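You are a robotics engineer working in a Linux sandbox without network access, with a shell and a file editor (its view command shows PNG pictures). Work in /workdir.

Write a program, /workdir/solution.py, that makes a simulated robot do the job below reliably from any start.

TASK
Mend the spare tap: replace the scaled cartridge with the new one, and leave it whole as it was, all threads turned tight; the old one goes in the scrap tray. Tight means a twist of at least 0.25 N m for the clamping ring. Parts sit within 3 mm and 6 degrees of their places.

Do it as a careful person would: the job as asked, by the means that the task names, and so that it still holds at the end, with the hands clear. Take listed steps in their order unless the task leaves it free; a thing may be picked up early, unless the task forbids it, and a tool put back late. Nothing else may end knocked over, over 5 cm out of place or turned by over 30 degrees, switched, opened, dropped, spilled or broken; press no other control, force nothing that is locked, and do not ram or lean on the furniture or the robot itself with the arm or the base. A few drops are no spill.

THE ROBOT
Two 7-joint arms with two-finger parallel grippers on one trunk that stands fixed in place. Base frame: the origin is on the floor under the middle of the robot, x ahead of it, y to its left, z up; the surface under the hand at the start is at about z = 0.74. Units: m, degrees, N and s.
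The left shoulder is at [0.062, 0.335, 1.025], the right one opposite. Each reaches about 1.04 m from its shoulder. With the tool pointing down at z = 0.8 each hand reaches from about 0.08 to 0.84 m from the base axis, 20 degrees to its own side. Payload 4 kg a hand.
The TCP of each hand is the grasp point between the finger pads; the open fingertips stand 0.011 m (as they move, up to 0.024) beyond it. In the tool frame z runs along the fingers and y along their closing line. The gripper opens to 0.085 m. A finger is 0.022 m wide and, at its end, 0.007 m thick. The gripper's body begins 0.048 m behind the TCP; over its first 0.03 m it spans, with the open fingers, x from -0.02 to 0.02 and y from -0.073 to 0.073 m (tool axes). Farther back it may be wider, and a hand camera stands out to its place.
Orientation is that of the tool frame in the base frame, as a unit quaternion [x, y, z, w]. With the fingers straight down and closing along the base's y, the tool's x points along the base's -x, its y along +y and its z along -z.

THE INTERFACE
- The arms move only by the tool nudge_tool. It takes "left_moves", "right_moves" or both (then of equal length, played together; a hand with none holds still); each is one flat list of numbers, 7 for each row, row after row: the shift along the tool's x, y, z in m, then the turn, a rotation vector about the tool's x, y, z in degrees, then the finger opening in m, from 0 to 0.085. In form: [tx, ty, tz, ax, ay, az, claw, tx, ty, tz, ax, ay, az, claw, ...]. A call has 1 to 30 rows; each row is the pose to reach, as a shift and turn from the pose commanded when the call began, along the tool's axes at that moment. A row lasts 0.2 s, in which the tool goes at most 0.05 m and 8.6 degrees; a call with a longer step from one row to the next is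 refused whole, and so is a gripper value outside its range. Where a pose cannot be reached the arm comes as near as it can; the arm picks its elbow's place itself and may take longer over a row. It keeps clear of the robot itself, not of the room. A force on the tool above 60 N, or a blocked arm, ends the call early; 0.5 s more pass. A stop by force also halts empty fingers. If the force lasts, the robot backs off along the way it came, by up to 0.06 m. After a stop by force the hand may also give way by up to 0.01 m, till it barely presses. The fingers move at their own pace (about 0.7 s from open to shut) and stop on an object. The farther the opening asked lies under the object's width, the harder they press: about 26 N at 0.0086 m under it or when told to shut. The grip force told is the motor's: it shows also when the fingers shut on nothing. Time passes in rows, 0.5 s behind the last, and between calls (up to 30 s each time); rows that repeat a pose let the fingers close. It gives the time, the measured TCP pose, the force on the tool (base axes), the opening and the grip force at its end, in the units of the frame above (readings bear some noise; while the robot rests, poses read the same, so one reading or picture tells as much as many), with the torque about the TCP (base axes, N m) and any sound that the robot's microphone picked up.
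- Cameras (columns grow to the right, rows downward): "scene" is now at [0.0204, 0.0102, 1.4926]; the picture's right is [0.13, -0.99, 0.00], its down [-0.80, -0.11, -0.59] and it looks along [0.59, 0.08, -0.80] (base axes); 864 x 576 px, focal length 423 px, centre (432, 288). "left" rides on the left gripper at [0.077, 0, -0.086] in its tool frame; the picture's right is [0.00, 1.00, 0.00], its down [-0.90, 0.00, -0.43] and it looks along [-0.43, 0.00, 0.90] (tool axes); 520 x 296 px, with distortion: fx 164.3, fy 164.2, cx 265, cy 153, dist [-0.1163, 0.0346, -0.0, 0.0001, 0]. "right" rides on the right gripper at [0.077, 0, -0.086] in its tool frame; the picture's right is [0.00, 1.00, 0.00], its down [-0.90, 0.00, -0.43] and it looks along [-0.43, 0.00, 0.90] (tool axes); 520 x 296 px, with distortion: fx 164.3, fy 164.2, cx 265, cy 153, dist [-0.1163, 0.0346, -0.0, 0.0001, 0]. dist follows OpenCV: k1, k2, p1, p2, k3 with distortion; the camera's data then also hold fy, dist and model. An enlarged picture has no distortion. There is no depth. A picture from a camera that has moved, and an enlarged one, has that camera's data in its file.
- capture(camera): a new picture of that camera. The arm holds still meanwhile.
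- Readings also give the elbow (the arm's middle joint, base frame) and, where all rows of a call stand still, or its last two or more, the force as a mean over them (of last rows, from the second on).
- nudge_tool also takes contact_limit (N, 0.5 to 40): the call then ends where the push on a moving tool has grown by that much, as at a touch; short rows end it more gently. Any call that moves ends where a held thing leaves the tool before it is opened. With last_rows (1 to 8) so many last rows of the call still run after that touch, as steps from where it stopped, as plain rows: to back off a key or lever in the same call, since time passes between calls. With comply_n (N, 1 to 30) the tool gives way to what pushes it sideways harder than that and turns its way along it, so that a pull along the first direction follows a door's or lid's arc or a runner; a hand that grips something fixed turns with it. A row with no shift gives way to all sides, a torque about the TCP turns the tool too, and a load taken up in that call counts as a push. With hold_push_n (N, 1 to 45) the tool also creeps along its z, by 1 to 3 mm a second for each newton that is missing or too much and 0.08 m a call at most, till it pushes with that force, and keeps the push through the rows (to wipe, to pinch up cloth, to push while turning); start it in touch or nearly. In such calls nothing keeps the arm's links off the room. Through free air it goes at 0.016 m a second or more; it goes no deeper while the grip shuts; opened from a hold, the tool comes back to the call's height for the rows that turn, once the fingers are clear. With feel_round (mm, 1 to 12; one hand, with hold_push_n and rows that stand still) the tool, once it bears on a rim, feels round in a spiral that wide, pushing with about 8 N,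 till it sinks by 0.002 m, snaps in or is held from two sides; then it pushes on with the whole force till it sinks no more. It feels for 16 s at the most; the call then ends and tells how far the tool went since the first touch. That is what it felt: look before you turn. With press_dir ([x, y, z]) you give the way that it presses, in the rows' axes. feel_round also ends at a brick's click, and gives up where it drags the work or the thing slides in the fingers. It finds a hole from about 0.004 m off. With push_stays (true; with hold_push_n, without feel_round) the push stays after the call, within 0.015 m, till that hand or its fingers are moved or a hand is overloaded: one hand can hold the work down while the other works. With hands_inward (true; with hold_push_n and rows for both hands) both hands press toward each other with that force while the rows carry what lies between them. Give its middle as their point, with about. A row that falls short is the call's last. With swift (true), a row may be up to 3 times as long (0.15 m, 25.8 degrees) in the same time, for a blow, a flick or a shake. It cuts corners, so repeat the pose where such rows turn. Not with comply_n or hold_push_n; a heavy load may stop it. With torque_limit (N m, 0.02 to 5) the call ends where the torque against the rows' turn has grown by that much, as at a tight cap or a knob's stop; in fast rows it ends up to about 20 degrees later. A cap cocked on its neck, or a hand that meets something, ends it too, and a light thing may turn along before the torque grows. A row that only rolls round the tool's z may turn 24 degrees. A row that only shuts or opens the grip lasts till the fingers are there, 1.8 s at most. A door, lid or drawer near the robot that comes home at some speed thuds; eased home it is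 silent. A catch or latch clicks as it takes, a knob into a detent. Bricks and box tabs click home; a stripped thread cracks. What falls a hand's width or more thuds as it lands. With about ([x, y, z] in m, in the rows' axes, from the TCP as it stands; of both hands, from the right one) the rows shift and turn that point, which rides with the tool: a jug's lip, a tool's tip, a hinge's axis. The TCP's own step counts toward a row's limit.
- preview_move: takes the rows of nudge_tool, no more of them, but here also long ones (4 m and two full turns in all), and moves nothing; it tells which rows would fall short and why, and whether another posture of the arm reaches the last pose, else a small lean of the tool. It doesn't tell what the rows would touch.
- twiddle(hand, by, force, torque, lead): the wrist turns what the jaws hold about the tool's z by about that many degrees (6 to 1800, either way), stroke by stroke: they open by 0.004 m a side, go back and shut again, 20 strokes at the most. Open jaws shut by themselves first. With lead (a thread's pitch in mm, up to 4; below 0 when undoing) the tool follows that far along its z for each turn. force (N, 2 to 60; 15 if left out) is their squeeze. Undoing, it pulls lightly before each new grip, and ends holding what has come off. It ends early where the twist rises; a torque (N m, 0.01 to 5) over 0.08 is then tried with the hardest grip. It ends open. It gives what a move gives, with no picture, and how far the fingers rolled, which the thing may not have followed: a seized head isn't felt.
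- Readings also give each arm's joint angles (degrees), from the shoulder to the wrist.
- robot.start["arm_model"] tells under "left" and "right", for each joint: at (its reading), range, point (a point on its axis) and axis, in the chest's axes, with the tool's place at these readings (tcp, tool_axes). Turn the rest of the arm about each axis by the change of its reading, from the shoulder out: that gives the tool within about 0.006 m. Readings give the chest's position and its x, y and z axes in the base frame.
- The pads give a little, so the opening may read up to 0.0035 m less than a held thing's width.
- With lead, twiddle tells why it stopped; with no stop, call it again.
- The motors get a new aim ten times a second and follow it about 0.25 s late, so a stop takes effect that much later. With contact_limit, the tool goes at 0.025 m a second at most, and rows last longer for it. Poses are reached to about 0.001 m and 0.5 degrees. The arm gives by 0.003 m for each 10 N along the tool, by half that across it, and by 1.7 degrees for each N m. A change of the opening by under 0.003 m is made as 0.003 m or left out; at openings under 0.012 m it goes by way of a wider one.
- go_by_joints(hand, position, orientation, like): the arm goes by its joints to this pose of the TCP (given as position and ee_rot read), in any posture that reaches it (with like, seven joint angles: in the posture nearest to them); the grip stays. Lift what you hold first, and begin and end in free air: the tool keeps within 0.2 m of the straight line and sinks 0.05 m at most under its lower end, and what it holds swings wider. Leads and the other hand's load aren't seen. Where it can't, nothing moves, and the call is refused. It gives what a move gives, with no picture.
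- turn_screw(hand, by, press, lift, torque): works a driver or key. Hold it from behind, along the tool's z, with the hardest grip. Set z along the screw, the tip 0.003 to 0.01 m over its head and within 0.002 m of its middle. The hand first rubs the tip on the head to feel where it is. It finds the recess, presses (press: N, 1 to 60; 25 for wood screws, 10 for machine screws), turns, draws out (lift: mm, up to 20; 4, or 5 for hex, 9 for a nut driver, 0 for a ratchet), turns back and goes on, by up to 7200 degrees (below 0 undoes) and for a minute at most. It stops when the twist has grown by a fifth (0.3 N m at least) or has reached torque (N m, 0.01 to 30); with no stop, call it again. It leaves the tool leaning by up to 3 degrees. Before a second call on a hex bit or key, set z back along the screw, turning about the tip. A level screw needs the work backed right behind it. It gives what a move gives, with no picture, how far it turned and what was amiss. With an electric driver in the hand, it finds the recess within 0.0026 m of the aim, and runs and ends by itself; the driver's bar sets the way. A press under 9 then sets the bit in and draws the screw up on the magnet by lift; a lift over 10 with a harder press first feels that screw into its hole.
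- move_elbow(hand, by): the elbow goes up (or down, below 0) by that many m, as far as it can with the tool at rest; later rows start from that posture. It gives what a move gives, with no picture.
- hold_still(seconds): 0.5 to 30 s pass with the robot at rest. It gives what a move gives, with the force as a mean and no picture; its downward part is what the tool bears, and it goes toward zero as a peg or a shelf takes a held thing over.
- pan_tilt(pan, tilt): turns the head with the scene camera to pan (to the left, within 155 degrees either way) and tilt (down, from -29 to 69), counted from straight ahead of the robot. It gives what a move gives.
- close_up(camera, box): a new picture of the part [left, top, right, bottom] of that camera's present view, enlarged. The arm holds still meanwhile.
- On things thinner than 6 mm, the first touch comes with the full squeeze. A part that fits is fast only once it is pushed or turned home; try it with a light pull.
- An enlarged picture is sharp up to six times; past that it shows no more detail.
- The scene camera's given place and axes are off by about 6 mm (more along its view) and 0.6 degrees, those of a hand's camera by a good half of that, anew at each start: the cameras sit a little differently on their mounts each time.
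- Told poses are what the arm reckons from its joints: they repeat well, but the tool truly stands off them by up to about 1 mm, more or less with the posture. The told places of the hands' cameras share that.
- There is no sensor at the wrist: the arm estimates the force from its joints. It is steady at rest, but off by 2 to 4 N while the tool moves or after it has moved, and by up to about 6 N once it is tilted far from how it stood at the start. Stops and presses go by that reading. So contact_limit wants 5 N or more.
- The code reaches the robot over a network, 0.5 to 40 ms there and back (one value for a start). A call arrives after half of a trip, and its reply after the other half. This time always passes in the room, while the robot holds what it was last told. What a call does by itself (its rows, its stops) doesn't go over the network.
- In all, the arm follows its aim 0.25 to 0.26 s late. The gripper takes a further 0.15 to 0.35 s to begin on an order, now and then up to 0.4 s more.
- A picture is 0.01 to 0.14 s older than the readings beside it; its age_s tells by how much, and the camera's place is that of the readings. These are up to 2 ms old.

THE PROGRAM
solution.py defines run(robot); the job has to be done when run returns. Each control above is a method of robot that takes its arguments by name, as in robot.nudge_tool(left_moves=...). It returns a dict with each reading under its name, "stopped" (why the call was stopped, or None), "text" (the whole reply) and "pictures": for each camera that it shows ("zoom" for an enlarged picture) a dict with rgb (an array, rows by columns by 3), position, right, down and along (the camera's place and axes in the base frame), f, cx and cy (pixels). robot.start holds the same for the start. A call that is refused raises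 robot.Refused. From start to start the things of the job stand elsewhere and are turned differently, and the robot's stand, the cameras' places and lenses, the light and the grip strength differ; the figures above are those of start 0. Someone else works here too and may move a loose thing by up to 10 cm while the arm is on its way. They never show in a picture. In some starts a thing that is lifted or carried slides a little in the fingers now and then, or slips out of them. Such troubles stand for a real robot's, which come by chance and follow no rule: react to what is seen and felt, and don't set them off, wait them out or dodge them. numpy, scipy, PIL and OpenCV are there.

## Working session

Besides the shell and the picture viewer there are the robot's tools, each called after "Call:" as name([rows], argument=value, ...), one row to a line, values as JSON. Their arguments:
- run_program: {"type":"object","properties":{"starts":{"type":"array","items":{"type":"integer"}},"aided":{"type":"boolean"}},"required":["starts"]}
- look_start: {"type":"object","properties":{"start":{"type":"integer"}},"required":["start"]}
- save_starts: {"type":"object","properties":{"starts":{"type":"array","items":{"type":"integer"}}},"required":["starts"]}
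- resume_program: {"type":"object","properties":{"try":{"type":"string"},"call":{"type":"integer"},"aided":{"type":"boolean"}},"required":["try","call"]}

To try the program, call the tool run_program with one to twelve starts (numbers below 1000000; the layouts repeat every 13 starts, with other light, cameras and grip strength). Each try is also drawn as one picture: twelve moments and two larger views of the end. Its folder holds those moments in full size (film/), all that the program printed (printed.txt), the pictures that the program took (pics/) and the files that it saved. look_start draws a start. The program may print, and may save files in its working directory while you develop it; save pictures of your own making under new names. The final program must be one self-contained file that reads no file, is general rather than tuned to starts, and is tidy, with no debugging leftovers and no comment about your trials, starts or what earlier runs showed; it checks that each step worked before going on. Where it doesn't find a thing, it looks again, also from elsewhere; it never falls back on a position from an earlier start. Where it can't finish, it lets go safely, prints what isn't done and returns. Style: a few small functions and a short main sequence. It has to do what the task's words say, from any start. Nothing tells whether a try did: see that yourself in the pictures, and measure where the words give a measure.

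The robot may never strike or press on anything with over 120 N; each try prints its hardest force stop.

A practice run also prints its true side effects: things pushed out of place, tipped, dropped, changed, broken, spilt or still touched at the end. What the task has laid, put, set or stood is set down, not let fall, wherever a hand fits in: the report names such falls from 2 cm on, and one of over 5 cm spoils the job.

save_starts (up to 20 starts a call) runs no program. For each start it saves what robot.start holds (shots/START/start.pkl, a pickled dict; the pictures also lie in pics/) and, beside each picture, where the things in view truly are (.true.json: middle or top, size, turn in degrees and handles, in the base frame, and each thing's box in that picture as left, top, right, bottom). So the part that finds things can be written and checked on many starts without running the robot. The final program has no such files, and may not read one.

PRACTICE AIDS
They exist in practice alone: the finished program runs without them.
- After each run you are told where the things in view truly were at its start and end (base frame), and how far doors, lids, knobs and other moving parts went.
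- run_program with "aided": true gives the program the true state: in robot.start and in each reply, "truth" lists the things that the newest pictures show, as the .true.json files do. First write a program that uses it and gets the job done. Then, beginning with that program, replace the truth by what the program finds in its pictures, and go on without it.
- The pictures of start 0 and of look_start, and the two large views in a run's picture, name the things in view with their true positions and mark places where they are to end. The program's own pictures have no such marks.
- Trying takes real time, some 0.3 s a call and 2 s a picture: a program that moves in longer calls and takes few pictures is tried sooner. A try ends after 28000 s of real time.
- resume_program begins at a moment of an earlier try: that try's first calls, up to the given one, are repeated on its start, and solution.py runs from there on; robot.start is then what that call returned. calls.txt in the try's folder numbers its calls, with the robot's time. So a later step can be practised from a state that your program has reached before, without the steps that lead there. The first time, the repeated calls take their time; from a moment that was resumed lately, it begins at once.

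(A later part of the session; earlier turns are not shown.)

View /tmp/m.png

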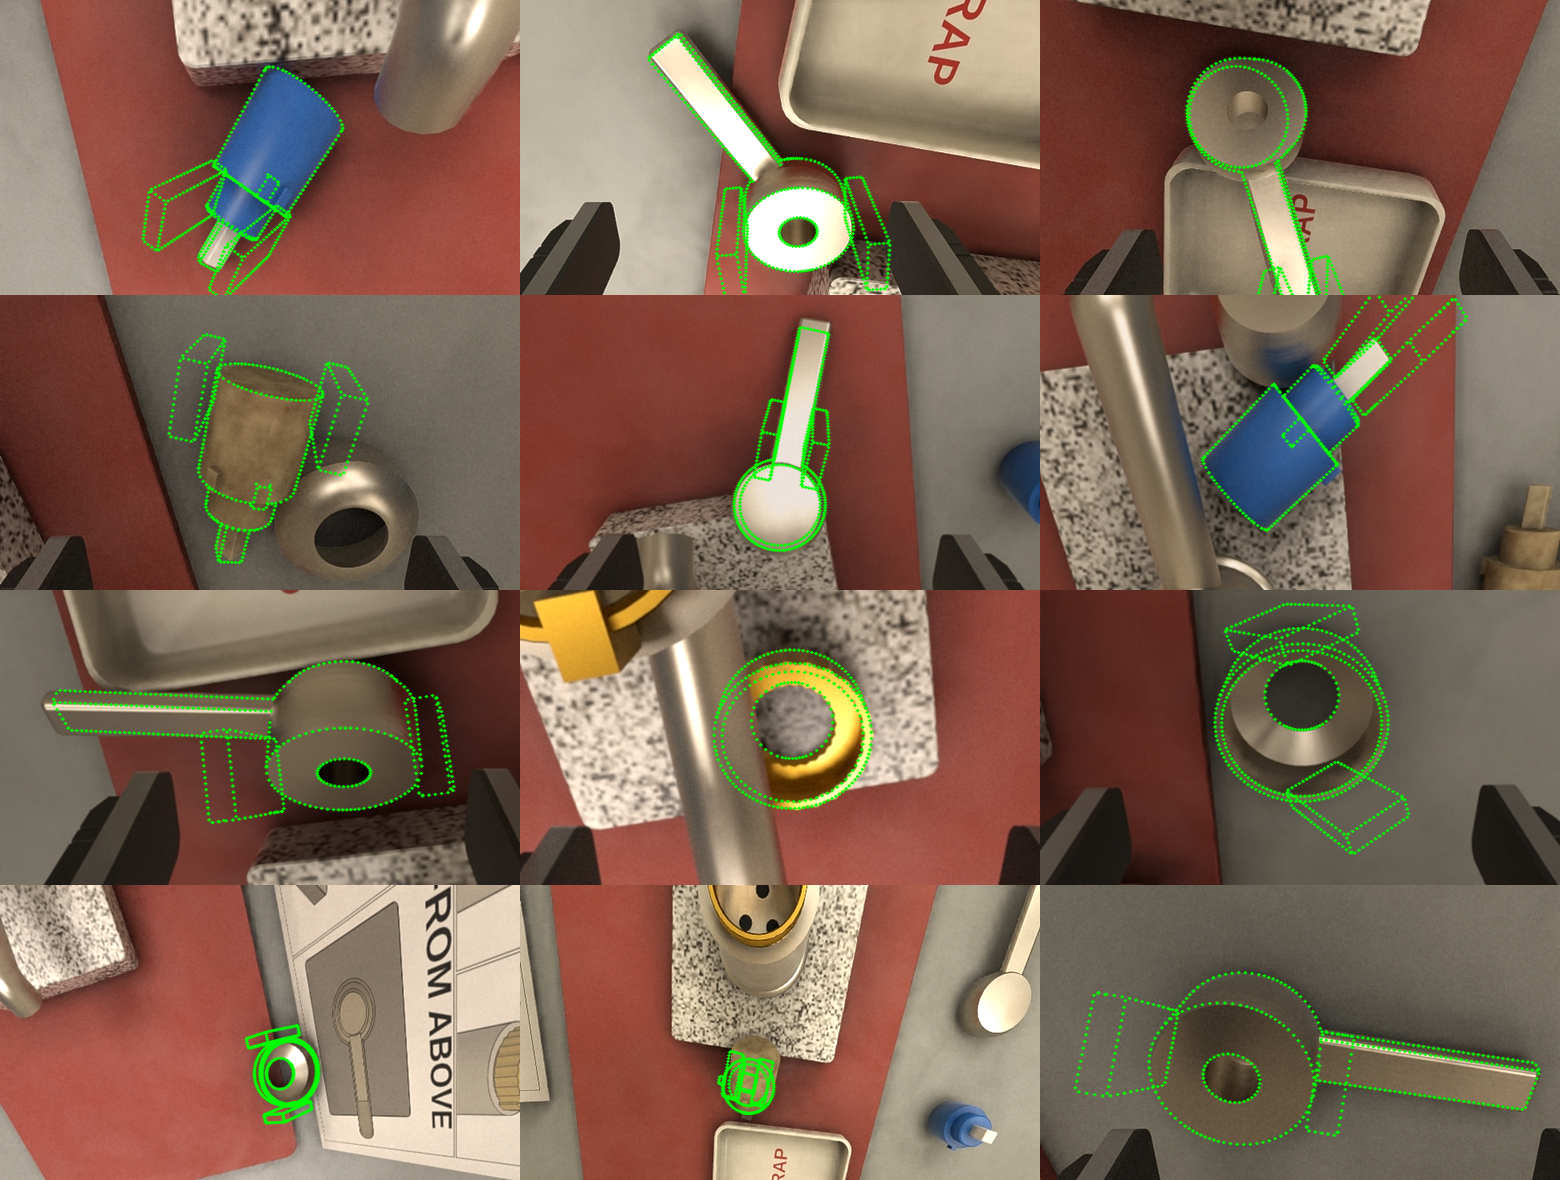

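Call:
run_program(starts=[40,42,43,45,46,47], aided=true)

```text
start 40: the program ran to its end; ended at 3167 s after 1348 calls; force stops 0; side effects: none; picture: runs/024_start40/film.png
truly, at the start (base frame, m): new cartridge middle [0.416, 0.019, 0.756], turned -92.0 degrees; domed shroud middle [0.593, 0.06, 0.878], turned 0.0 degrees; mixer lever middle [0.593, 0.027, 0.905], turned 0.0 degrees; tap scrap top [0.558, 0.23, 0.752], turned -90.0 degrees; scrap tray middle [0.558, 0.23, 0.76], turned -90.0 degrees; spare tap middle [0.593, 0.027, 0.812], turned 0.0 degrees; red work board middle [0.613, 0.035, 0.744], turned -90.0 degrees
truly, at the end (base frame, m): new cartridge middle [0.412, 0.005, 0.775], turned 20.0 degrees; domed shroud middle [0.58, 0.069, 0.878], turned 2.0 degrees; mixer lever middle [0.411, 0.129, 0.753], turned -180.0 degrees; tap scrap top [0.558, 0.23, 0.752], turned -90.0 degrees; spare tap middle [0.581, 0.035, 0.812], turned 2.0 degrees; red work board middle [0.613, 0.035, 0.744], turned -90.0 degrees; scrap tray middle [0.558, 0.23, 0.76], turned -90.0 degrees; spare tap leaflet middle [0.868, -0.019, 0.873], turned -90.0 degrees
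  73  130.4 DROPPED lever [0.493, 0.062, 0.761] yaw -8.0 tilt 0
 106  206.2 READY lever after 76 s at [0.4124 0.1239 0.7527] tilt 0; true [0.411, 0.123, 0.753] yaw 0.0 tilt 0
 117  229.7 DROPPED lever [0.497, 0.08, 0.761] yaw 27.0 tilt 0
 128  242.5 READY lever after 13 s at [0.4976 0.081  0.7607] tilt 0; true [0.497, 0.08, 0.761] yaw 27.0 tilt 0
 142  297.8 FAILED shroud: no hand can get at the shroud; true [0.593, 0.06, 0.878] yaw 0.0 tilt 0
 145  303.2 FAILED clamping ring: no hand can get at the clamping ring; true None yaw None tilt None
Trying again: the scaled cartridge slipped out of the hand.
 156  320.1 MISHAP the scaled cartridge slipped out of the hand
Trying again: the arm did not get there.
 378  874.0 MISHAP the arm did not get there
Trying again: the arm did not get there.
 579 1363.2 MISHAP the arm did not get there
Trying again: the arm did not get there.
 696 1690.3 MISHAP the arm did not get there
Trying again: the arm did not get there.
1060 2504.0 MISHAP the arm did not get there
Trying again: the arm did not get there.
1215 2941.4 MISHAP the arm did not get there
1216 2941.4 FAILED scaled cartridge: it went wrong too often; true [0.58, 0.067, 0.875] yaw 1.0 tilt 0
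1230 2967.4 DROPPED new cartridge [0.449, 0.019, 0.758] yaw -83.0 tilt 90
1348 3164.7 READY new cartridge after 197 s at [0.4129 0.0059 0.7753] tilt 0; true [0.412, 0.005, 0.775] yaw 20.0 tilt 0
1348 3164.7 END real 3183

start 42: the program ran to its end; ended at 623 s after 345 calls; force stops 0; side effects: tap stock was pushed out of place; tap new was dropped, not set down; tap handle was dropped, not set down; picture: runs/024_start42/film.png
truly, at the start (base frame, m): new cartridge middle [0.542, -0.283, 0.783], turned 144.0 degrees; domed shroud middle [0.643, -0.04, 0.878], turned 0.0 degrees; mixer lever middle [0.643, -0.073, 0.905], turned 0.0 degrees; tap scrap top [0.608, 0.13, 0.752], turned -90.0 degrees; scrap tray middle [0.608, 0.13, 0.76], turned -90.0 degrees; spare tap middle [0.643, -0.073, 0.812], turned 0.0 degrees
truly, at the end (base frame, m): new cartridge middle [0.464, 0.12, 0.775], turned 130.0 degrees; domed shroud middle [0.59, -0.012, 0.878], turned 3.0 degrees; mixer lever middle [0.456, -0.058, 0.753], turned 179.0 degrees; scaled cartridge middle [0.59, -0.013, 0.875], turned 1.0 degrees; tap scrap top [0.605, 0.136, 0.752], turned -90.0 degrees; scrap tray middle [0.605, 0.136, 0.76], turned -90.0 degrees; spare tap middle [0.592, -0.045, 0.812], turned 3.0 degrees; red work board middle [0.66, -0.061, 0.744], turned -90.0 degrees; spare tap leaflet middle [0.938, 0.001, 0.873], turned -86.0 degrees
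  40   71.7 DROPPED lever [0.573, 0.061, 0.761] yaw -109.0 tilt 0
  75  152.7 READY lever after 81 s at [0.4609 0.0009 0.7535] tilt 0; true [0.461, 0.001, 0.753] yaw 180.0 tilt 0
  86  177.3 DROPPED lever [0.373, -0.118, 0.753] yaw -108.0 tilt 0
  97  190.0 READY lever after 13 s at [ 0.3748 -0.1179  0.7535] tilt 0; true [0.373, -0.118, 0.753] yaw -108.0 tilt 0
 108  213.8 FAILED shroud: no hand can get at the shroud; true [0.643, -0.04, 0.878] yaw 0.0 tilt 0
 111  219.0 FAILED clamping ring: no hand can get at the clamping ring; true None yaw None tilt None
Trying again: the arm met something on its way.
 121  235.1 MISHAP the arm met something on its way
Trying again: the arm met something on its way.
 122  238.1 MISHAP the arm met something on its way
Trying again: the arm met something on its way.
 123  241.0 MISHAP the arm met something on its way
Trying again: the arm met something on its way.
 124  243.9 MISHAP the arm met something on its way
Trying again: the arm met something on its way.
 125  246.6 MISHAP the arm met something on its way
Trying again: the scaled cartridge slipped out of the hand.
 127  249.3 MISHAP the scaled cartridge slipped out of the hand
 128  249.3 FAILED scaled cartridge: it went wrong too often; true [0.59, -0.013, 0.875] yaw 1.0 tilt 0
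 141  271.5 DROPPED new cartridge [0.498, -0.077, 0.77] yaw 87.0 tilt 118
Trying again: the fingers missed the new cartridge.
 216  395.1 MISHAP the fingers missed the new cartridge
 345  621.2 READY new cartridge after 350 s at [0.4645 0.1204 0.7761] tilt 0; true [0.464, 0.12, 0.775] yaw 130.0 tilt 0
 345  621.2 END real 668

start 43: the program ran to its end; ended at 294 s after 180 calls; force stops 0; side effects: none; picture: runs/024_start43/film.png
truly, at the start (base frame, m): new cartridge middle [0.402, -0.011, 0.759], turned 101.0 degrees; domed shroud middle [0.593, 0.06, 0.878], turned 0.0 degrees; mixer lever middle [0.593, 0.027, 0.905], turned 0.0 degrees; tap scrap top [0.558, 0.23, 0.752], turned -90.0 degrees; scrap tray middle [0.558, 0.23, 0.76], turned -90.0 degrees
truly, at the end (base frame, m): new cartridge middle [0.412, -0.06, 0.775], turned -35.0 degrees; domed shroud middle [0.593, 0.06, 0.878], turned 0.0 degrees; mixer lever middle [0.411, 0.175, 0.753], turned -24.0 degrees; scaled cartridge middle [0.593, 0.059, 0.875], turned 0.0 degrees; tap scrap top [0.558, 0.23, 0.752], turned -90.0 degrees; spare tap middle [0.593, 0.026, 0.812], turned 0.0 degrees; red work board middle [0.613, 0.035, 0.744], turned -90.0 degrees; scrap tray middle [0.558, 0.23, 0.76], turned -90.0 degrees; spare tap leaflet middle [0.883, 0.081, 0.873], turned -88.0 degrees
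  71  130.0 DROPPED lever [0.297, -0.004, 0.753] yaw 88.0 tilt 180
Trying again: the arm did not get there.
 112  207.5 MISHAP the arm did not get there
Trying again: the arm did not get there.
 115  216.5 MISHAP the arm did not get there
Trying again: the arm did not get there.
 119  223.5 MISHAP the arm did not get there
Trying again: the arm did not get there.
 122  228.5 MISHAP the arm did not get there
Trying again: the arm did not get there.
 125  232.9 MISHAP the arm did not get there
Trying again: the arm did not get there.
 128  237.1 MISHAP the arm did not get there
 129  237.1 FAILED lever: it went wrong too often; true [0.418, 0.158, 0.828] yaw -20.0 tilt 168
 132  239.3 FAILED shroud: no hand can get at the shroud; true [0.593, 0.06, 0.878] yaw 0.0 tilt 0
 135  244.8 FAILED clamping ring: no hand can get at the clamping ring; true None yaw None tilt None
Trying again: the arm did not get there.
 141  258.5 MISHAP the arm did not get there
Trying again: the arm did not get there.
 144  261.3 MISHAP the arm did not get there
Trying again: the arm did not get there.
 147  264.0 MISHAP the arm did not get there
Trying again: the arm did not get there.
 150  266.8 MISHAP the arm did not get there
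Trying again: the arm did not get there.
 153  269.6 MISHAP the arm did not get there
Trying again: the arm did not get there.
 156  272.3 MISHAP the arm did not get there
 157  272.3 FAILED scaled cartridge: it went wrong too often; true None yaw None tilt None
Trying again: the arm did not get there.
 162  277.8 MISHAP the arm did not get there
Trying again: the arm did not get there.
 165  280.5 MISHAP the arm did not get there
Trying again: the arm did not get there.
 168  283.2 MISHAP the arm did not get there
Trying again: the arm did not get there.
 171  285.9 MISHAP the arm did not get there
Trying again: the arm did not get there.
 174  288.6 MISHAP the arm did not get there
Trying again: the arm did not get there.
 177  291.4 MISHAP the arm did not get there
 178  291.4 FAILED new cartridge: it went wrong too often; true [0.412, -0.06, 0.775] yaw -35.0 tilt 0
 180  293.6 END real 327

start 45: the program ran to its end; ended at 2441 s after 1089 calls; force stops 0; side effects: none; picture: runs/024_start45/film.png
truly, at the start (base frame, m): new cartridge middle [0.503, -0.302, 0.783], turned -9.0 degrees; domed shroud middle [0.593, -0.09, 0.878], turned 0.0 degrees; mixer lever middle [0.593, -0.123, 0.905], turned 0.0 degrees; tap scrap top [0.558, 0.08, 0.752], turned -90.0 degrees; scrap tray middle [0.558, 0.08, 0.76], turned -90.0 degrees; spare tap middle [0.593, -0.123, 0.812], turned 0.0 degrees; red work board middle [0.613, -0.115, 0.744], turned -90.0 degrees
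truly, at the end (base frame, m): new cartridge middle [0.361, 0.124, 0.775], turned 161.0 degrees; domed shroud middle [0.574, -0.088, 0.878], turned 2.0 degrees; mixer lever middle [0.376, -0.122, 0.757], turned -9.0 degrees; scaled cartridge middle [0.574, -0.09, 0.875], turned 2.0 degrees; tap scrap top [0.558, 0.08, 0.752], turned -90.0 degrees; scrap tray middle [0.558, 0.08, 0.76], turned -90.0 degrees; spare tap middle [0.575, -0.122, 0.812], turned 2.0 degrees; red work board middle [0.613, -0.115, 0.744], turned -90.0 degrees
  48   79.3 DROPPED lever [0.356, -0.201, 0.757] yaw 75.0 tilt 90
Trying again: the fingers missed the lever.
  87  149.2 MISHAP the fingers missed the lever
Trying again: the fingers missed the lever.
 105  180.3 MISHAP the fingers missed the lever
Trying again: the fingers missed the lever.
 123  211.1 MISHAP the fingers missed the lever
Trying again: the fingers missed the lever.
 141  241.2 MISHAP the fingers missed the lever
Trying again: the fingers missed the lever.
 159  271.7 MISHAP the fingers missed the lever
Trying again: the fingers missed the lever.
 177  302.2 MISHAP the fingers missed the lever
 178  302.2 FAILED lever: it went wrong too often; true [0.376, -0.122, 0.757] yaw -9.0 tilt 90
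 181  303.9 FAILED shroud: no hand can get at the shroud; true [0.593, -0.09, 0.878] yaw 0.0 tilt 0
 184  308.6 FAILED clamping ring: no hand can get at the clamping ring; true None yaw None tilt None
Trying again: the scaled cartridge slipped out of the hand.
 195  325.7 MISHAP the scaled cartridge slipped out of the hand
Trying again: the arm did not get there.
 320  664.9 MISHAP the arm did not get there
Trying again: the arm did not get there.
 445 1001.7 MISHAP the arm did not get there
Trying again: the arm did not get there.
 570 1333.0 MISHAP the arm did not get there
Trying again: the arm did not get there.
 697 1675.9 MISHAP the arm did not get there
Trying again: the arm did not get there.
 813 1991.5 MISHAP the arm did not get there
 814 1991.5 FAILED scaled cartridge: it went wrong too often; true [0.574, -0.09, 0.875] yaw 2.0 tilt 0
Trying again: the new cartridge is not where it was.
 819 1999.7 MISHAP the new cartridge is not where it was
Trying again: the new cartridge is not where it was.
 869 2070.7 MISHAP the new cartridge is not where it was
 927 2155.9 DROPPED new cartridge [0.703, -0.157, 0.765] yaw 96.0 tilt 90
1089 2438.8 READY new cartridge after 283 s at [0.3623 0.1237 0.7766] tilt 0; true [0.361, 0.124, 0.775] yaw 161.0 tilt 0
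1089 2438.8 END real 2427

start 46: the program ran to its end; ended at 832 s after 375 calls; force stops 0; side effects: tap stock was pushed out of place; picture: runs/024_start46/film.png
truly, at the start (base frame, m): new cartridge middle [0.543, -0.159, 0.783], turned 144.0 degrees; domed shroud middle [0.643, 0.01, 0.878], turned 0.0 degrees; mixer lever middle [0.643, -0.023, 0.905], turned 0.0 degrees; tap scrap top [0.608, 0.18, 0.752], turned -90.0 degrees
truly, at the end (base frame, m): new cartridge middle [0.631, -0.105, 0.765], turned -89.0 degrees; domed shroud middle [0.576, 0.043, 0.878], turned 21.0 degrees; mixer lever middle [0.423, -0.081, 0.757], turned -53.0 degrees; scaled cartridge middle [0.577, 0.042, 0.875], turned 21.0 degrees; tap scrap top [0.607, 0.181, 0.752], turned -90.0 degrees; spare tap middle [0.588, 0.011, 0.812], turned 21.0 degrees; scrap tray middle [0.607, 0.181, 0.76], turned -90.0 degrees; red work board middle [0.662, -0.014, 0.744], turned -90.0 degrees
  39   76.5 DROPPED lever [0.507, -0.044, 0.753] yaw -177.0 tilt 176
Trying again: the lever slipped out of the hand.
  58  116.8 MISHAP the lever slipped out of the hand
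Trying again: the fingers missed the lever.
 101  205.3 MISHAP the fingers missed the lever
Trying again: the fingers missed the lever.
 119  238.6 MISHAP the fingers missed the lever
Trying again: the fingers missed the lever.
 137  272.0 MISHAP the fingers missed the lever
Trying again: the fingers missed the lever.
 156  306.8 MISHAP the fingers missed the lever
Trying again: the fingers missed the lever.
 174  339.4 MISHAP the fingers missed the lever
 175  339.4 FAILED lever: it went wrong too often; true [0.423, -0.081, 0.757] yaw -53.0 tilt 90
 178  341.3 FAILED shroud: no hand can get at the shroud; true [0.643, 0.01, 0.878] yaw 0.0 tilt 0
 181  346.0 FAILED clamping ring: no hand can get at the clamping ring; true None yaw None tilt None
Trying again: the arm met something on its way.
 191  363.0 MISHAP the arm met something on its way
Trying again: the scaled cartridge slipped out of the hand.
 193  367.6 MISHAP the scaled cartridge slipped out of the hand
 328  730.1 FAILED scaled cartridge: the scaled cartridge was not found; true [0.577, 0.042, 0.875] yaw 21.0 tilt 0
 342  760.3 DROPPED new cartridge [0.631, -0.105, 0.765] yaw -89.0 tilt 90
 373  828.4 FAILED new cartridge: no hand can get at the new cartridge; true [0.631, -0.105, 0.765] yaw -89.0 tilt 90
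 375  831.7 END real 872

start 47: the program ran to its end; ended at 922 s after 439 calls; force stops 0; side effects: tap stock is still touched; picture: runs/024_start47/film.png
truly, at the start (base frame, m): new cartridge middle [0.611, -0.227, 0.783], turned -87.0 degrees; domed shroud middle [0.643, 0.01, 0.878], turned 0.0 degrees; mixer lever middle [0.643, -0.023, 0.905], turned 0.0 degrees; tap scrap top [0.608, 0.18, 0.752], turned -90.0 degrees; scrap tray middle [0.608, 0.18, 0.76], turned -90.0 degrees
truly, at the end (base frame, m): new cartridge middle [0.463, 0.015, 0.775], turned 130.0 degrees; domed shroud middle [0.616, -0.002, 0.878], turned -4.0 degrees; mixer lever middle [0.436, -0.133, 0.757], turned 112.0 degrees; scaled cartridge middle [0.616, -0.004, 0.875], turned -4.0 degrees; tap scrap top [0.627, 0.175, 0.752], turned -90.0 degrees; spare tap middle [0.614, -0.036, 0.812], turned -4.0 degrees; scrap tray middle [0.627, 0.175, 0.76], turned -90.0 degrees; red work board middle [0.681, -0.02, 0.744], turned -90.0 degrees; spare tap leaflet middle [0.933, -0.077, 0.873], turned -88.0 degrees
 lever.
 189  466.4 MISHAP the fingers missed the lever
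Trying again: the fingers missed the lever.
 207  503.3 MISHAP the fingers missed the lever
Trying again: the fingers missed the lever.
 225  539.7 MISHAP the fingers missed the lever
Trying again: the fingers missed the lever.
 244  577.8 MISHAP the fingers missed the lever
Trying again: the fingers missed the lever.
 262  614.6 MISHAP the fingers missed the lever
Trying again: the fingers missed the lever.
 280  651.2 MISHAP the fingers missed the lever
 281  651.2 FAILED lever: it went wrong too often; true [0.436, -0.133, 0.757] yaw 112.0 tilt 90
 284  652.9 FAILED shroud: no hand can get at the shroud; true [0.643, 0.01, 0.878] yaw 0.0 tilt 0
 287  658.0 FAILED clamping ring: no hand can get at the clamping ring; true None yaw None tilt None
Trying again: the arm met something on its way.
 297  675.5 MISHAP the arm met something on its way
Trying again: the arm met something on its way.
 298  678.5 MISHAP the arm met something on its way
Trying again: the arm met something on its way.
 299  681.1 MISHAP the arm met something on its way
Trying again: the arm met something on its way.
 300  683.8 MISHAP the arm met something on its way
Trying again: the arm met something on its way.
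 301  686.6 MISHAP the arm met something on its way
Trying again: the arm met something on its way.
 302  689.5 MISHAP the arm met something on its way
 303  689.5 FAILED scaled cartridge: it went wrong too often; true [0.591, -0.007, 0.875] yaw 3.0 tilt 0
 316  710.1 DROPPED new cartridge [0.662, 0.106, 0.767] yaw -68.0 tilt 90
Trying again: the new cartridge did not get down to its place.
 421  902.4 MISHAP the new cartridge did not get down to its place
Trying again: the new cartridge did not get down to its place.
 424  906.0 MISHAP the new cartridge did not get down to its place
Trying again: the new cartridge did not get down to its place.
 427  909.4 MISHAP the new cartridge did not get down to its place
Trying again: the new cartridge did not get down to its place.
 430  912.9 MISHAP the new cartridge did not get down to its place
Trying again: the new cartridge did not get down to its place.
 433  916.4 MISHAP the new cartridge did not get down to its place
Trying again: the new cartridge did not get down to its place.
 436  919.9 MISHAP the new cartridge did not get down to its place
 437  919.9 FAILED new cartridge: it went wrong too often; true [0.462, 0.018, 0.803] yaw 127.0 tilt 0
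 439  922.4 END real 992
```

```bash
cd /workdir && wc -l src/*.py && cat src/a_geom.py src/b_pic.py
```

```text
  172 src/a_geom.py
  161 src/b_pic.py
  108 src/c_things.py
  177 src/d_arm.py
  105 src/e_job.py
  246 src/f_find.py
  157 src/g_handle.py
  301 src/h_steps.py
  130 src/z_dev.py
 1557 total
"""Replace the cartridge of a mixer tap.

Things are found by fitting the outlines of simple solid models to the edges in the pictures.
A pose is a 4 x 4 matrix. A thing's frame lies in the middle of its foot, with z up its axis and
x along its lug, arm or spout.
"""
import functools
import itertools

import cv2
import numpy as np
from scipy.ndimage import maximum_filter1d
from scipy.optimize import least_squares
from scipy.spatial import ConvexHull, cKDTree
from scipy.spatial.transform import Rotation

inv, norm = np.linalg.inv, np.linalg.norm


class Mishap(Exception):
    """A step went wrong and may be tried again."""


class Stuck(Exception):
    """The job cannot go on."""


# ------------------------------------------------------------------ poses

def pose(at=(0, 0, 0), heading=0.0, tilt=(0, 0, 0)):
    """The pose at a place, turned about z by heading and then by the rotation vector tilt."""
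    m = np.eye(4)
    m[:3, :3] = (Rotation.from_rotvec(tilt, degrees=True)
                 * Rotation.from_euler("z", heading, degrees=True)).as_matrix()
    m[:3, 3] = at
    return m


def up(height):
    return pose((0, 0, height))


def apply(m, points):
    return points @ m[:3, :3].T + m[:3, 3]


def changed(m, change, frame=None):
    """The pose shifted (mm) and turned (degrees) in a frame, or else about its own origin."""
    frame = pose(m[:3, 3]) if frame is None else frame
    return frame @ pose(change[:3] / 1000, tilt=change[3:]) @ inv(frame) @ m


def heading_of(m, axis=0):
    return np.degrees(np.arctan2(m[1, axis], m[0, axis]))


def tilt_of(m):
    return np.degrees(np.arccos(np.clip(m[2, 2], -1, 1)))


def angle_between(a, b):
    return np.degrees(Rotation.from_matrix(a[:3, :3].T @ b[:3, :3]).magnitude())


def gap(a, b):
    """The level distance between two poses."""
    return norm(a[:2, 3] - b[:2, 3])


def wrap(angle):
    return (angle + 180) % 360 - 180


def grid(xs, ys):
    return np.array([(x, y, 0) for x in xs for y in ys], float)


FLIP = pose(tilt=(180, 0, 0))


# ------------------------------------------------------------------ shapes, with sizes in mm

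class Solid:
    """A convex piece: its corners, its faces, the pairs of corners joined by a sharp edge,
    and perhaps a hollow that can be seen through."""

    def __init__(self, corners, edges, hollow=None):
        self.corners, self.hollow = corners, hollow
        self.edges = {tuple(sorted(e)) for e in edges}
        self.faces = np.unique(ConvexHull(corners).equations.round(6), axis=0)

    def distance(self, points):
        """How far outside it the points lie at least; below 0 inside."""
        return (points @ self.faces[:, :3].T + self.faces[:, 3]).max(1)

    def crossing(self, points, eye):
        """Where the lines from the points to the eye enter and leave it, as shares of the way."""
        outside = points @ self.faces[:, :3].T + self.faces[:, 3] + 0.0002
        rate = (eye - points) @ self.faces[:, :3].T + 1e-12
        return np.where(rate < 0, -outside / rate, 0).max(1).clip(0), np.where(rate > 0, -outside / rate, 1).min(1)


def lathe(*rims, smooth=(), sides=36, stretch=(0, 0), hollow=None):
    """A round solid from its sharp rims and its smooth ones, each as (radius, height).
    Stretched, it is a block with rounded corners."""
    angles = (np.arange(sides) + 0.5) * 2 * np.pi / sides
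    circle = np.transpose([np.cos(angles), np.sin(angles)])
    corners = [(*(r * way + stretch * np.sign(way)), z) for r, z in rims + smooth for way in circle]
    edges = [(k * sides + i, k * sides + (i + 1) % sides) for k in range(len(rims)) for i in range(sides)]
    return Solid(np.array(corners) / 1000, edges, hollow)


def box(xs, ys, zs):
    return Solid(np.array(list(itertools.product(xs, ys, zs))) / 1000,
                 [(i, i | bit) for i in range(8) for bit in (1, 2, 4) if not i & bit])


def moved(m, solids):
    return [Solid(apply(m, s.corners), s.edges) for s in solids]


def dotted(ends, eye, spacing):
    """Points along the lines between pairs of ends, evenly as the eye sees them, and the lines' directions."""
    starts, steps = ends[:, 0], ends[:, 1] - ends[:, 0]
    lengths = norm(np.cross(steps, starts - eye), axis=1) / norm(starts - eye, axis=1)
    counts = np.maximum(1, np.round(lengths / spacing)).astype(int)
    shares = np.concatenate([(np.arange(n) + 0.5) / n for n in counts])
    starts, steps = np.repeat(starts, counts, 0), np.repeat(steps, counts, 0)
    return starts + shares[:, None] * steps, steps / norm(steps, axis=1, keepdims=True)


def skin(solids):
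    """Points all over the solids' surfaces."""
    points = [s.corners for s in solids]
    for s in solids:
        ranges = [np.linspace(a, b, 2 + int((b - a) / 0.006)) for a, b in zip(s.corners.min(0), s.corners.max(0))]
        lattice = np.array(list(itertools.product(*ranges)))
        depth = -s.distance(lattice)
        points.append(lattice[(depth > -1e-5) & (depth < 0.004)])
    return np.concatenate(points)


def room(solids, m, points):
    """How far the solids, in that pose, keep clear of the points."""
    local, corners = apply(inv(m), points), np.concatenate([s.corners for s in solids])
    local = local[((local > corners.min(0) - 0.02) & (local < corners.max(0) + 0.02)).all(1)]
    return min(s.distance(local).min(initial=0.02) for s in solids)


def hidden(solids, points, eye):
    """Which of the points one of the solids hides from the eye."""
    covered = np.zeros(len(points), bool)
    for s in solids:
        enters, leaves = s.crossing(points, eye)
        opens, closes = s.hollow.crossing(points, eye) if s.hollow else (1, 0)
        covered |= (enters < leaves) & ((enters < opens) | (closes < leaves))
    return covered


def outline(solids, eye, spacing):
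    """Points and directions of the edges and silhouettes that are seen from the eye."""
    ends = []
    for s in solids:
        rays = s.corners - eye
        view = Rotation.align_vectors([[0, 0, 1]], [rays.mean(0)])[0].apply(rays)
        silhouette = ConvexHull(view[:, :2] / view[:, 2:]).simplices
        ends.append(s.corners[list(s.edges | {tuple(sorted(e)) for e in silhouette})])
    points, ways = dotted(np.concatenate(ends), eye, spacing)
    seen = ~hidden(solids, points, eye)
    return points[seen], ways[seen]


# ------------------------------------------------------------------ pictures

def camera_pose(shot):
    m = pose(shot["position"])
    m[:3, :3] = Rotation.from_matrix(np.transpose([shot["right"], shot["down"], shot["along"]])).as_matrix()
    return m


def edges_of(rgb):
    """Thin edges as complex numbers: the length is their strength, the angle twice their normal's."""
    soft = cv2.GaussianBlur(rgb.astype(np.float32), (0, 0), 1.3)
    gx, gy = (cv2.Sobel(soft, -1, *d) for d in ((1, 0), (0, 1)))
    gx, gy = (g - 0.5 * g.mean(2, keepdims=True) for g in (gx, gy))
    twice = ((gx + 1j * gy) ** 2).sum(2)
    slope = np.sqrt(twice) * 40
    floor = np.clip(2 * np.percentile(abs(slope), 25), 100, 200)
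    thin = cv2.Canny(slope.real.astype(np.int16), slope.imag.astype(np.int16), floor, floor, L2gradient=True)
    return (thin > 0) * twice / (abs(twice) + (floor / 20) ** 2)


def colours_of(rgb):
    hue, saturation, _ = cv2.split(cv2.cvtColor(cv2.blur(rgb, (3, 3)).astype(np.float32), cv2.COLOR_RGB2HSV))
    masks = {"red": (abs(wrap(hue - 2)) < 14) & (saturation > 0.33),
             "brass": (abs(hue - 45) < 20) & (saturation > 0.58),
             "blue": (abs(hue - 220) < 25) & (saturation > 0.4)}
    masks["plain"] = ~np.any(list(masks.values()), 0)
    return masks


class Picture:
    """A picture without distortion. Places in it are complex numbers: column + 1j * row."""

    def __init__(self, shot, mount_error=np.eye(4)):
        self.call, self.told, self.holder = STATE["pic"], camera_pose(shot), None  #dev
        self.rgb, self.camera = shot["rgb"], camera_pose(shot) @ mount_error
        self.f, self.centre = shot["f"], complex(shot["cx"] - 0.5, shot["cy"] - 0.5)
        self.edges, self.colours = edges_of(shot["rgb"]), colours_of(shot["rgb"])
        self.blurred = {}
        self.hand = self.screens = []

    def pixels(self, points):
        seen = apply(inv(self.camera), points)
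        return (seen[..., 0] + 1j * seen[..., 1]) / np.maximum(seen[..., 2], 1e-3) * self.f + self.centre

    def scale(self, points):
        """Pixels to the metre at these points."""
        return self.f / norm(points.reshape(-1, 3).mean(0) - self.camera[:3, 3])

    def normals(self, points, ways):
        run = self.pixels(points + 1e-4 * ways) - self.pixels(points)
        return 1j * run / (abs(run) + 1e-12)

    def colour(self, name, points):
        return sample(self.colours[name].astype(np.float32), np.atleast_2d(self.pixels(points)))

    def shows(self, points):
        """Which of the points lie within the picture, and which of those nothing screens."""
        at, (rows, columns) = self.pixels(points), self.edges.shape
        within = (at.real > 0) & (at.real < columns) & (at.imag > 0) & (at.imag < rows)
        return within, within & ~hidden(self.screens, points, self.camera[:3, 3])

    def cover(self, points, margin):
        """The patch in which these points are seen, widened by a margin in pixels."""
        at, mask = self.pixels(points), np.zeros(self.edges.shape, np.uint8)
        cv2.fillConvexPoly(mask, cv2.convexHull(np.transpose([at.real, at.imag]).astype(np.int32)), 1)
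        return cv2.dilate(mask, np.ones((2 * margin + 1,) * 2)) > 0

    def blank(self, points):
        """Rub out the edges where these points are seen."""
        self.edges[self.cover(points, 2)] = 0
        self.blurred = {}

    def strength(self, at, normals, blur):
        """How nearly each place lies on an edge with that normal, up to 1."""
        blur = max(1, round(blur))
        if blur not in self.blurred:
            edges = self.edges * abs(self.edges) if blur > 2 else self.edges
            parts = np.dstack([edges.real, edges.imag]).astype(np.float32)
            self.blurred[blur] = cv2.GaussianBlur(parts, (0, 0), blur) * blur * 2.5
        found, wanted = sample(self.blurred[blur], at), normals ** 2
        return np.minimum(found[..., 0] * wanted.real + found[..., 1] * wanted.imag, 1)

    def outline(self, solids, m, spacing=0.0015):
        """The part of the outline that this picture shows, and the number of its points with nothing screened."""
        points, ways = outline(solids, apply(inv(m), self.camera[:3, 3]), spacing)
        points, ways = apply(m, points), ways @ m[:3, :3].T
        within, clear = self.shows(points)
        return points[clear], ways[clear], within.sum()

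    def support(self, solids, m, shifts, grain):
        """For each shift of the pose, how many of the outline's points lie on edges; and out of how many."""
        points, ways, shown = self.outline(solids, m, max(grain, 0.0015))
        count, every = len(points), 1 + len(points) // 200 if len(shifts) > 1 else 1
        if count < 10:
            return np.zeros(len(shifts)), count, shown
        points, ways = points[::every], ways[::every]
        strength = self.strength(self.pixels(points + shifts[:, None]), self.normals(points, ways), grain * self.scale(points))
        return strength.mean(1) * count, count, shown

    def misses(self, solids, m, reach):
        """Pairs the outline with the edges within reach; gives the misses (mm) as a function of the pose."""
        points, ways, _ = self.outline(solids, m)
        if not len(points):
            return lambda _: []
        normals, scale, offsets = self.normals(points, ways), self.scale(points), np.linspace(-1, 1, 25)
        probes = self.pixels(points)[:, None] + normals[:, None] * offsets * max(reach * scale, 2)
        strength = self.strength(probes, normals[:, None], 1) * np.exp(-1.5 * offsets ** 2)
        goals = probes[np.arange(len(points)), strength.argmax(1)]
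        weights, own = strength.max(1).clip(0) * 1000 / scale, apply(inv(m), points)
        return lambda new: weights * ((self.pixels(apply(new, own)) - goals) / normals).real


def sample(image, at):
    return cv2.remap(image, at.real.astype(np.float32), at.imag.astype(np.float32), cv2.INTER_LINEAR)


def match_of(pictures, solids, m, shifts=np.zeros((1, 3)), grain=0.0004):
    """For each shift of the pose, the share of the outline that lies on edges."""
    supported, clear, shown = map(sum, zip(*(p.support(solids, m, shifts, grain) for p in pictures)))
    return supported / max(clear, 0.6 * shown, 50 * len(pictures))


def refine(pictures, solids, m, reach, spread, frame):
    """The pose near m that suits the edges best; spread tells how far each shift and turn may be off."""
    def residuals(y):
        new = changed(m, y * spread, frame)
        return np.concatenate([y, *(miss(new) for miss in misses)])

    x = np.zeros(6)
    for within in np.geomspace(reach, 0.0007, 6):
        misses = [p.misses(solids, changed(m, x * spread, frame), within) for p in pictures]
        x = least_squares(residuals, x, method="lm", max_nfev=14).x
    return changed(m, x * spread, frame)


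def best_of(found):
    return max(found, key=lambda f: f[0], default=(0, None))


def fit(pictures, solids, guesses, radius, spread, grain=0.0015, frame=None):
    """(match, pose) of the best fit. Each guess is slid about within the radius in steps of grain,
    and the best few are refined."""
    steps = np.arange(-round(radius / grain), round(radius / grain) + 1) * grain
    shifts, rough = grid(steps, steps), []
    for m in guesses:
        match = match_of(pictures, solids, m, shifts, grain)
        for _ in range(2):
            best = match.argmax()
            rough.append((match[best], pose(shifts[best]) @ m))
            match[norm(shifts - shifts[best], axis=1) < 3 * grain] = -1
    rough.sort(key=lambda r: -r[0])
    fine = [refine(pictures, solids, m, 1.7 * grain, spread, frame) for _, m in rough[:min(3 + len(guesses) // 40, 12)]]
    return best_of((match_of(pictures, solids, m)[0], m) for m in fine)


FLAT = np.array([10, 10, 0, 0, 0, 10])
UNEVEN = np.array([10, 10, 2, 4, 4, 10])
IN_HAND = np.array([3, 0.3, 2, 0.3, 3, 3])
ON_MOUNT = np.array([5, 5, 5, 0.4, 0.4, 0.4])
```

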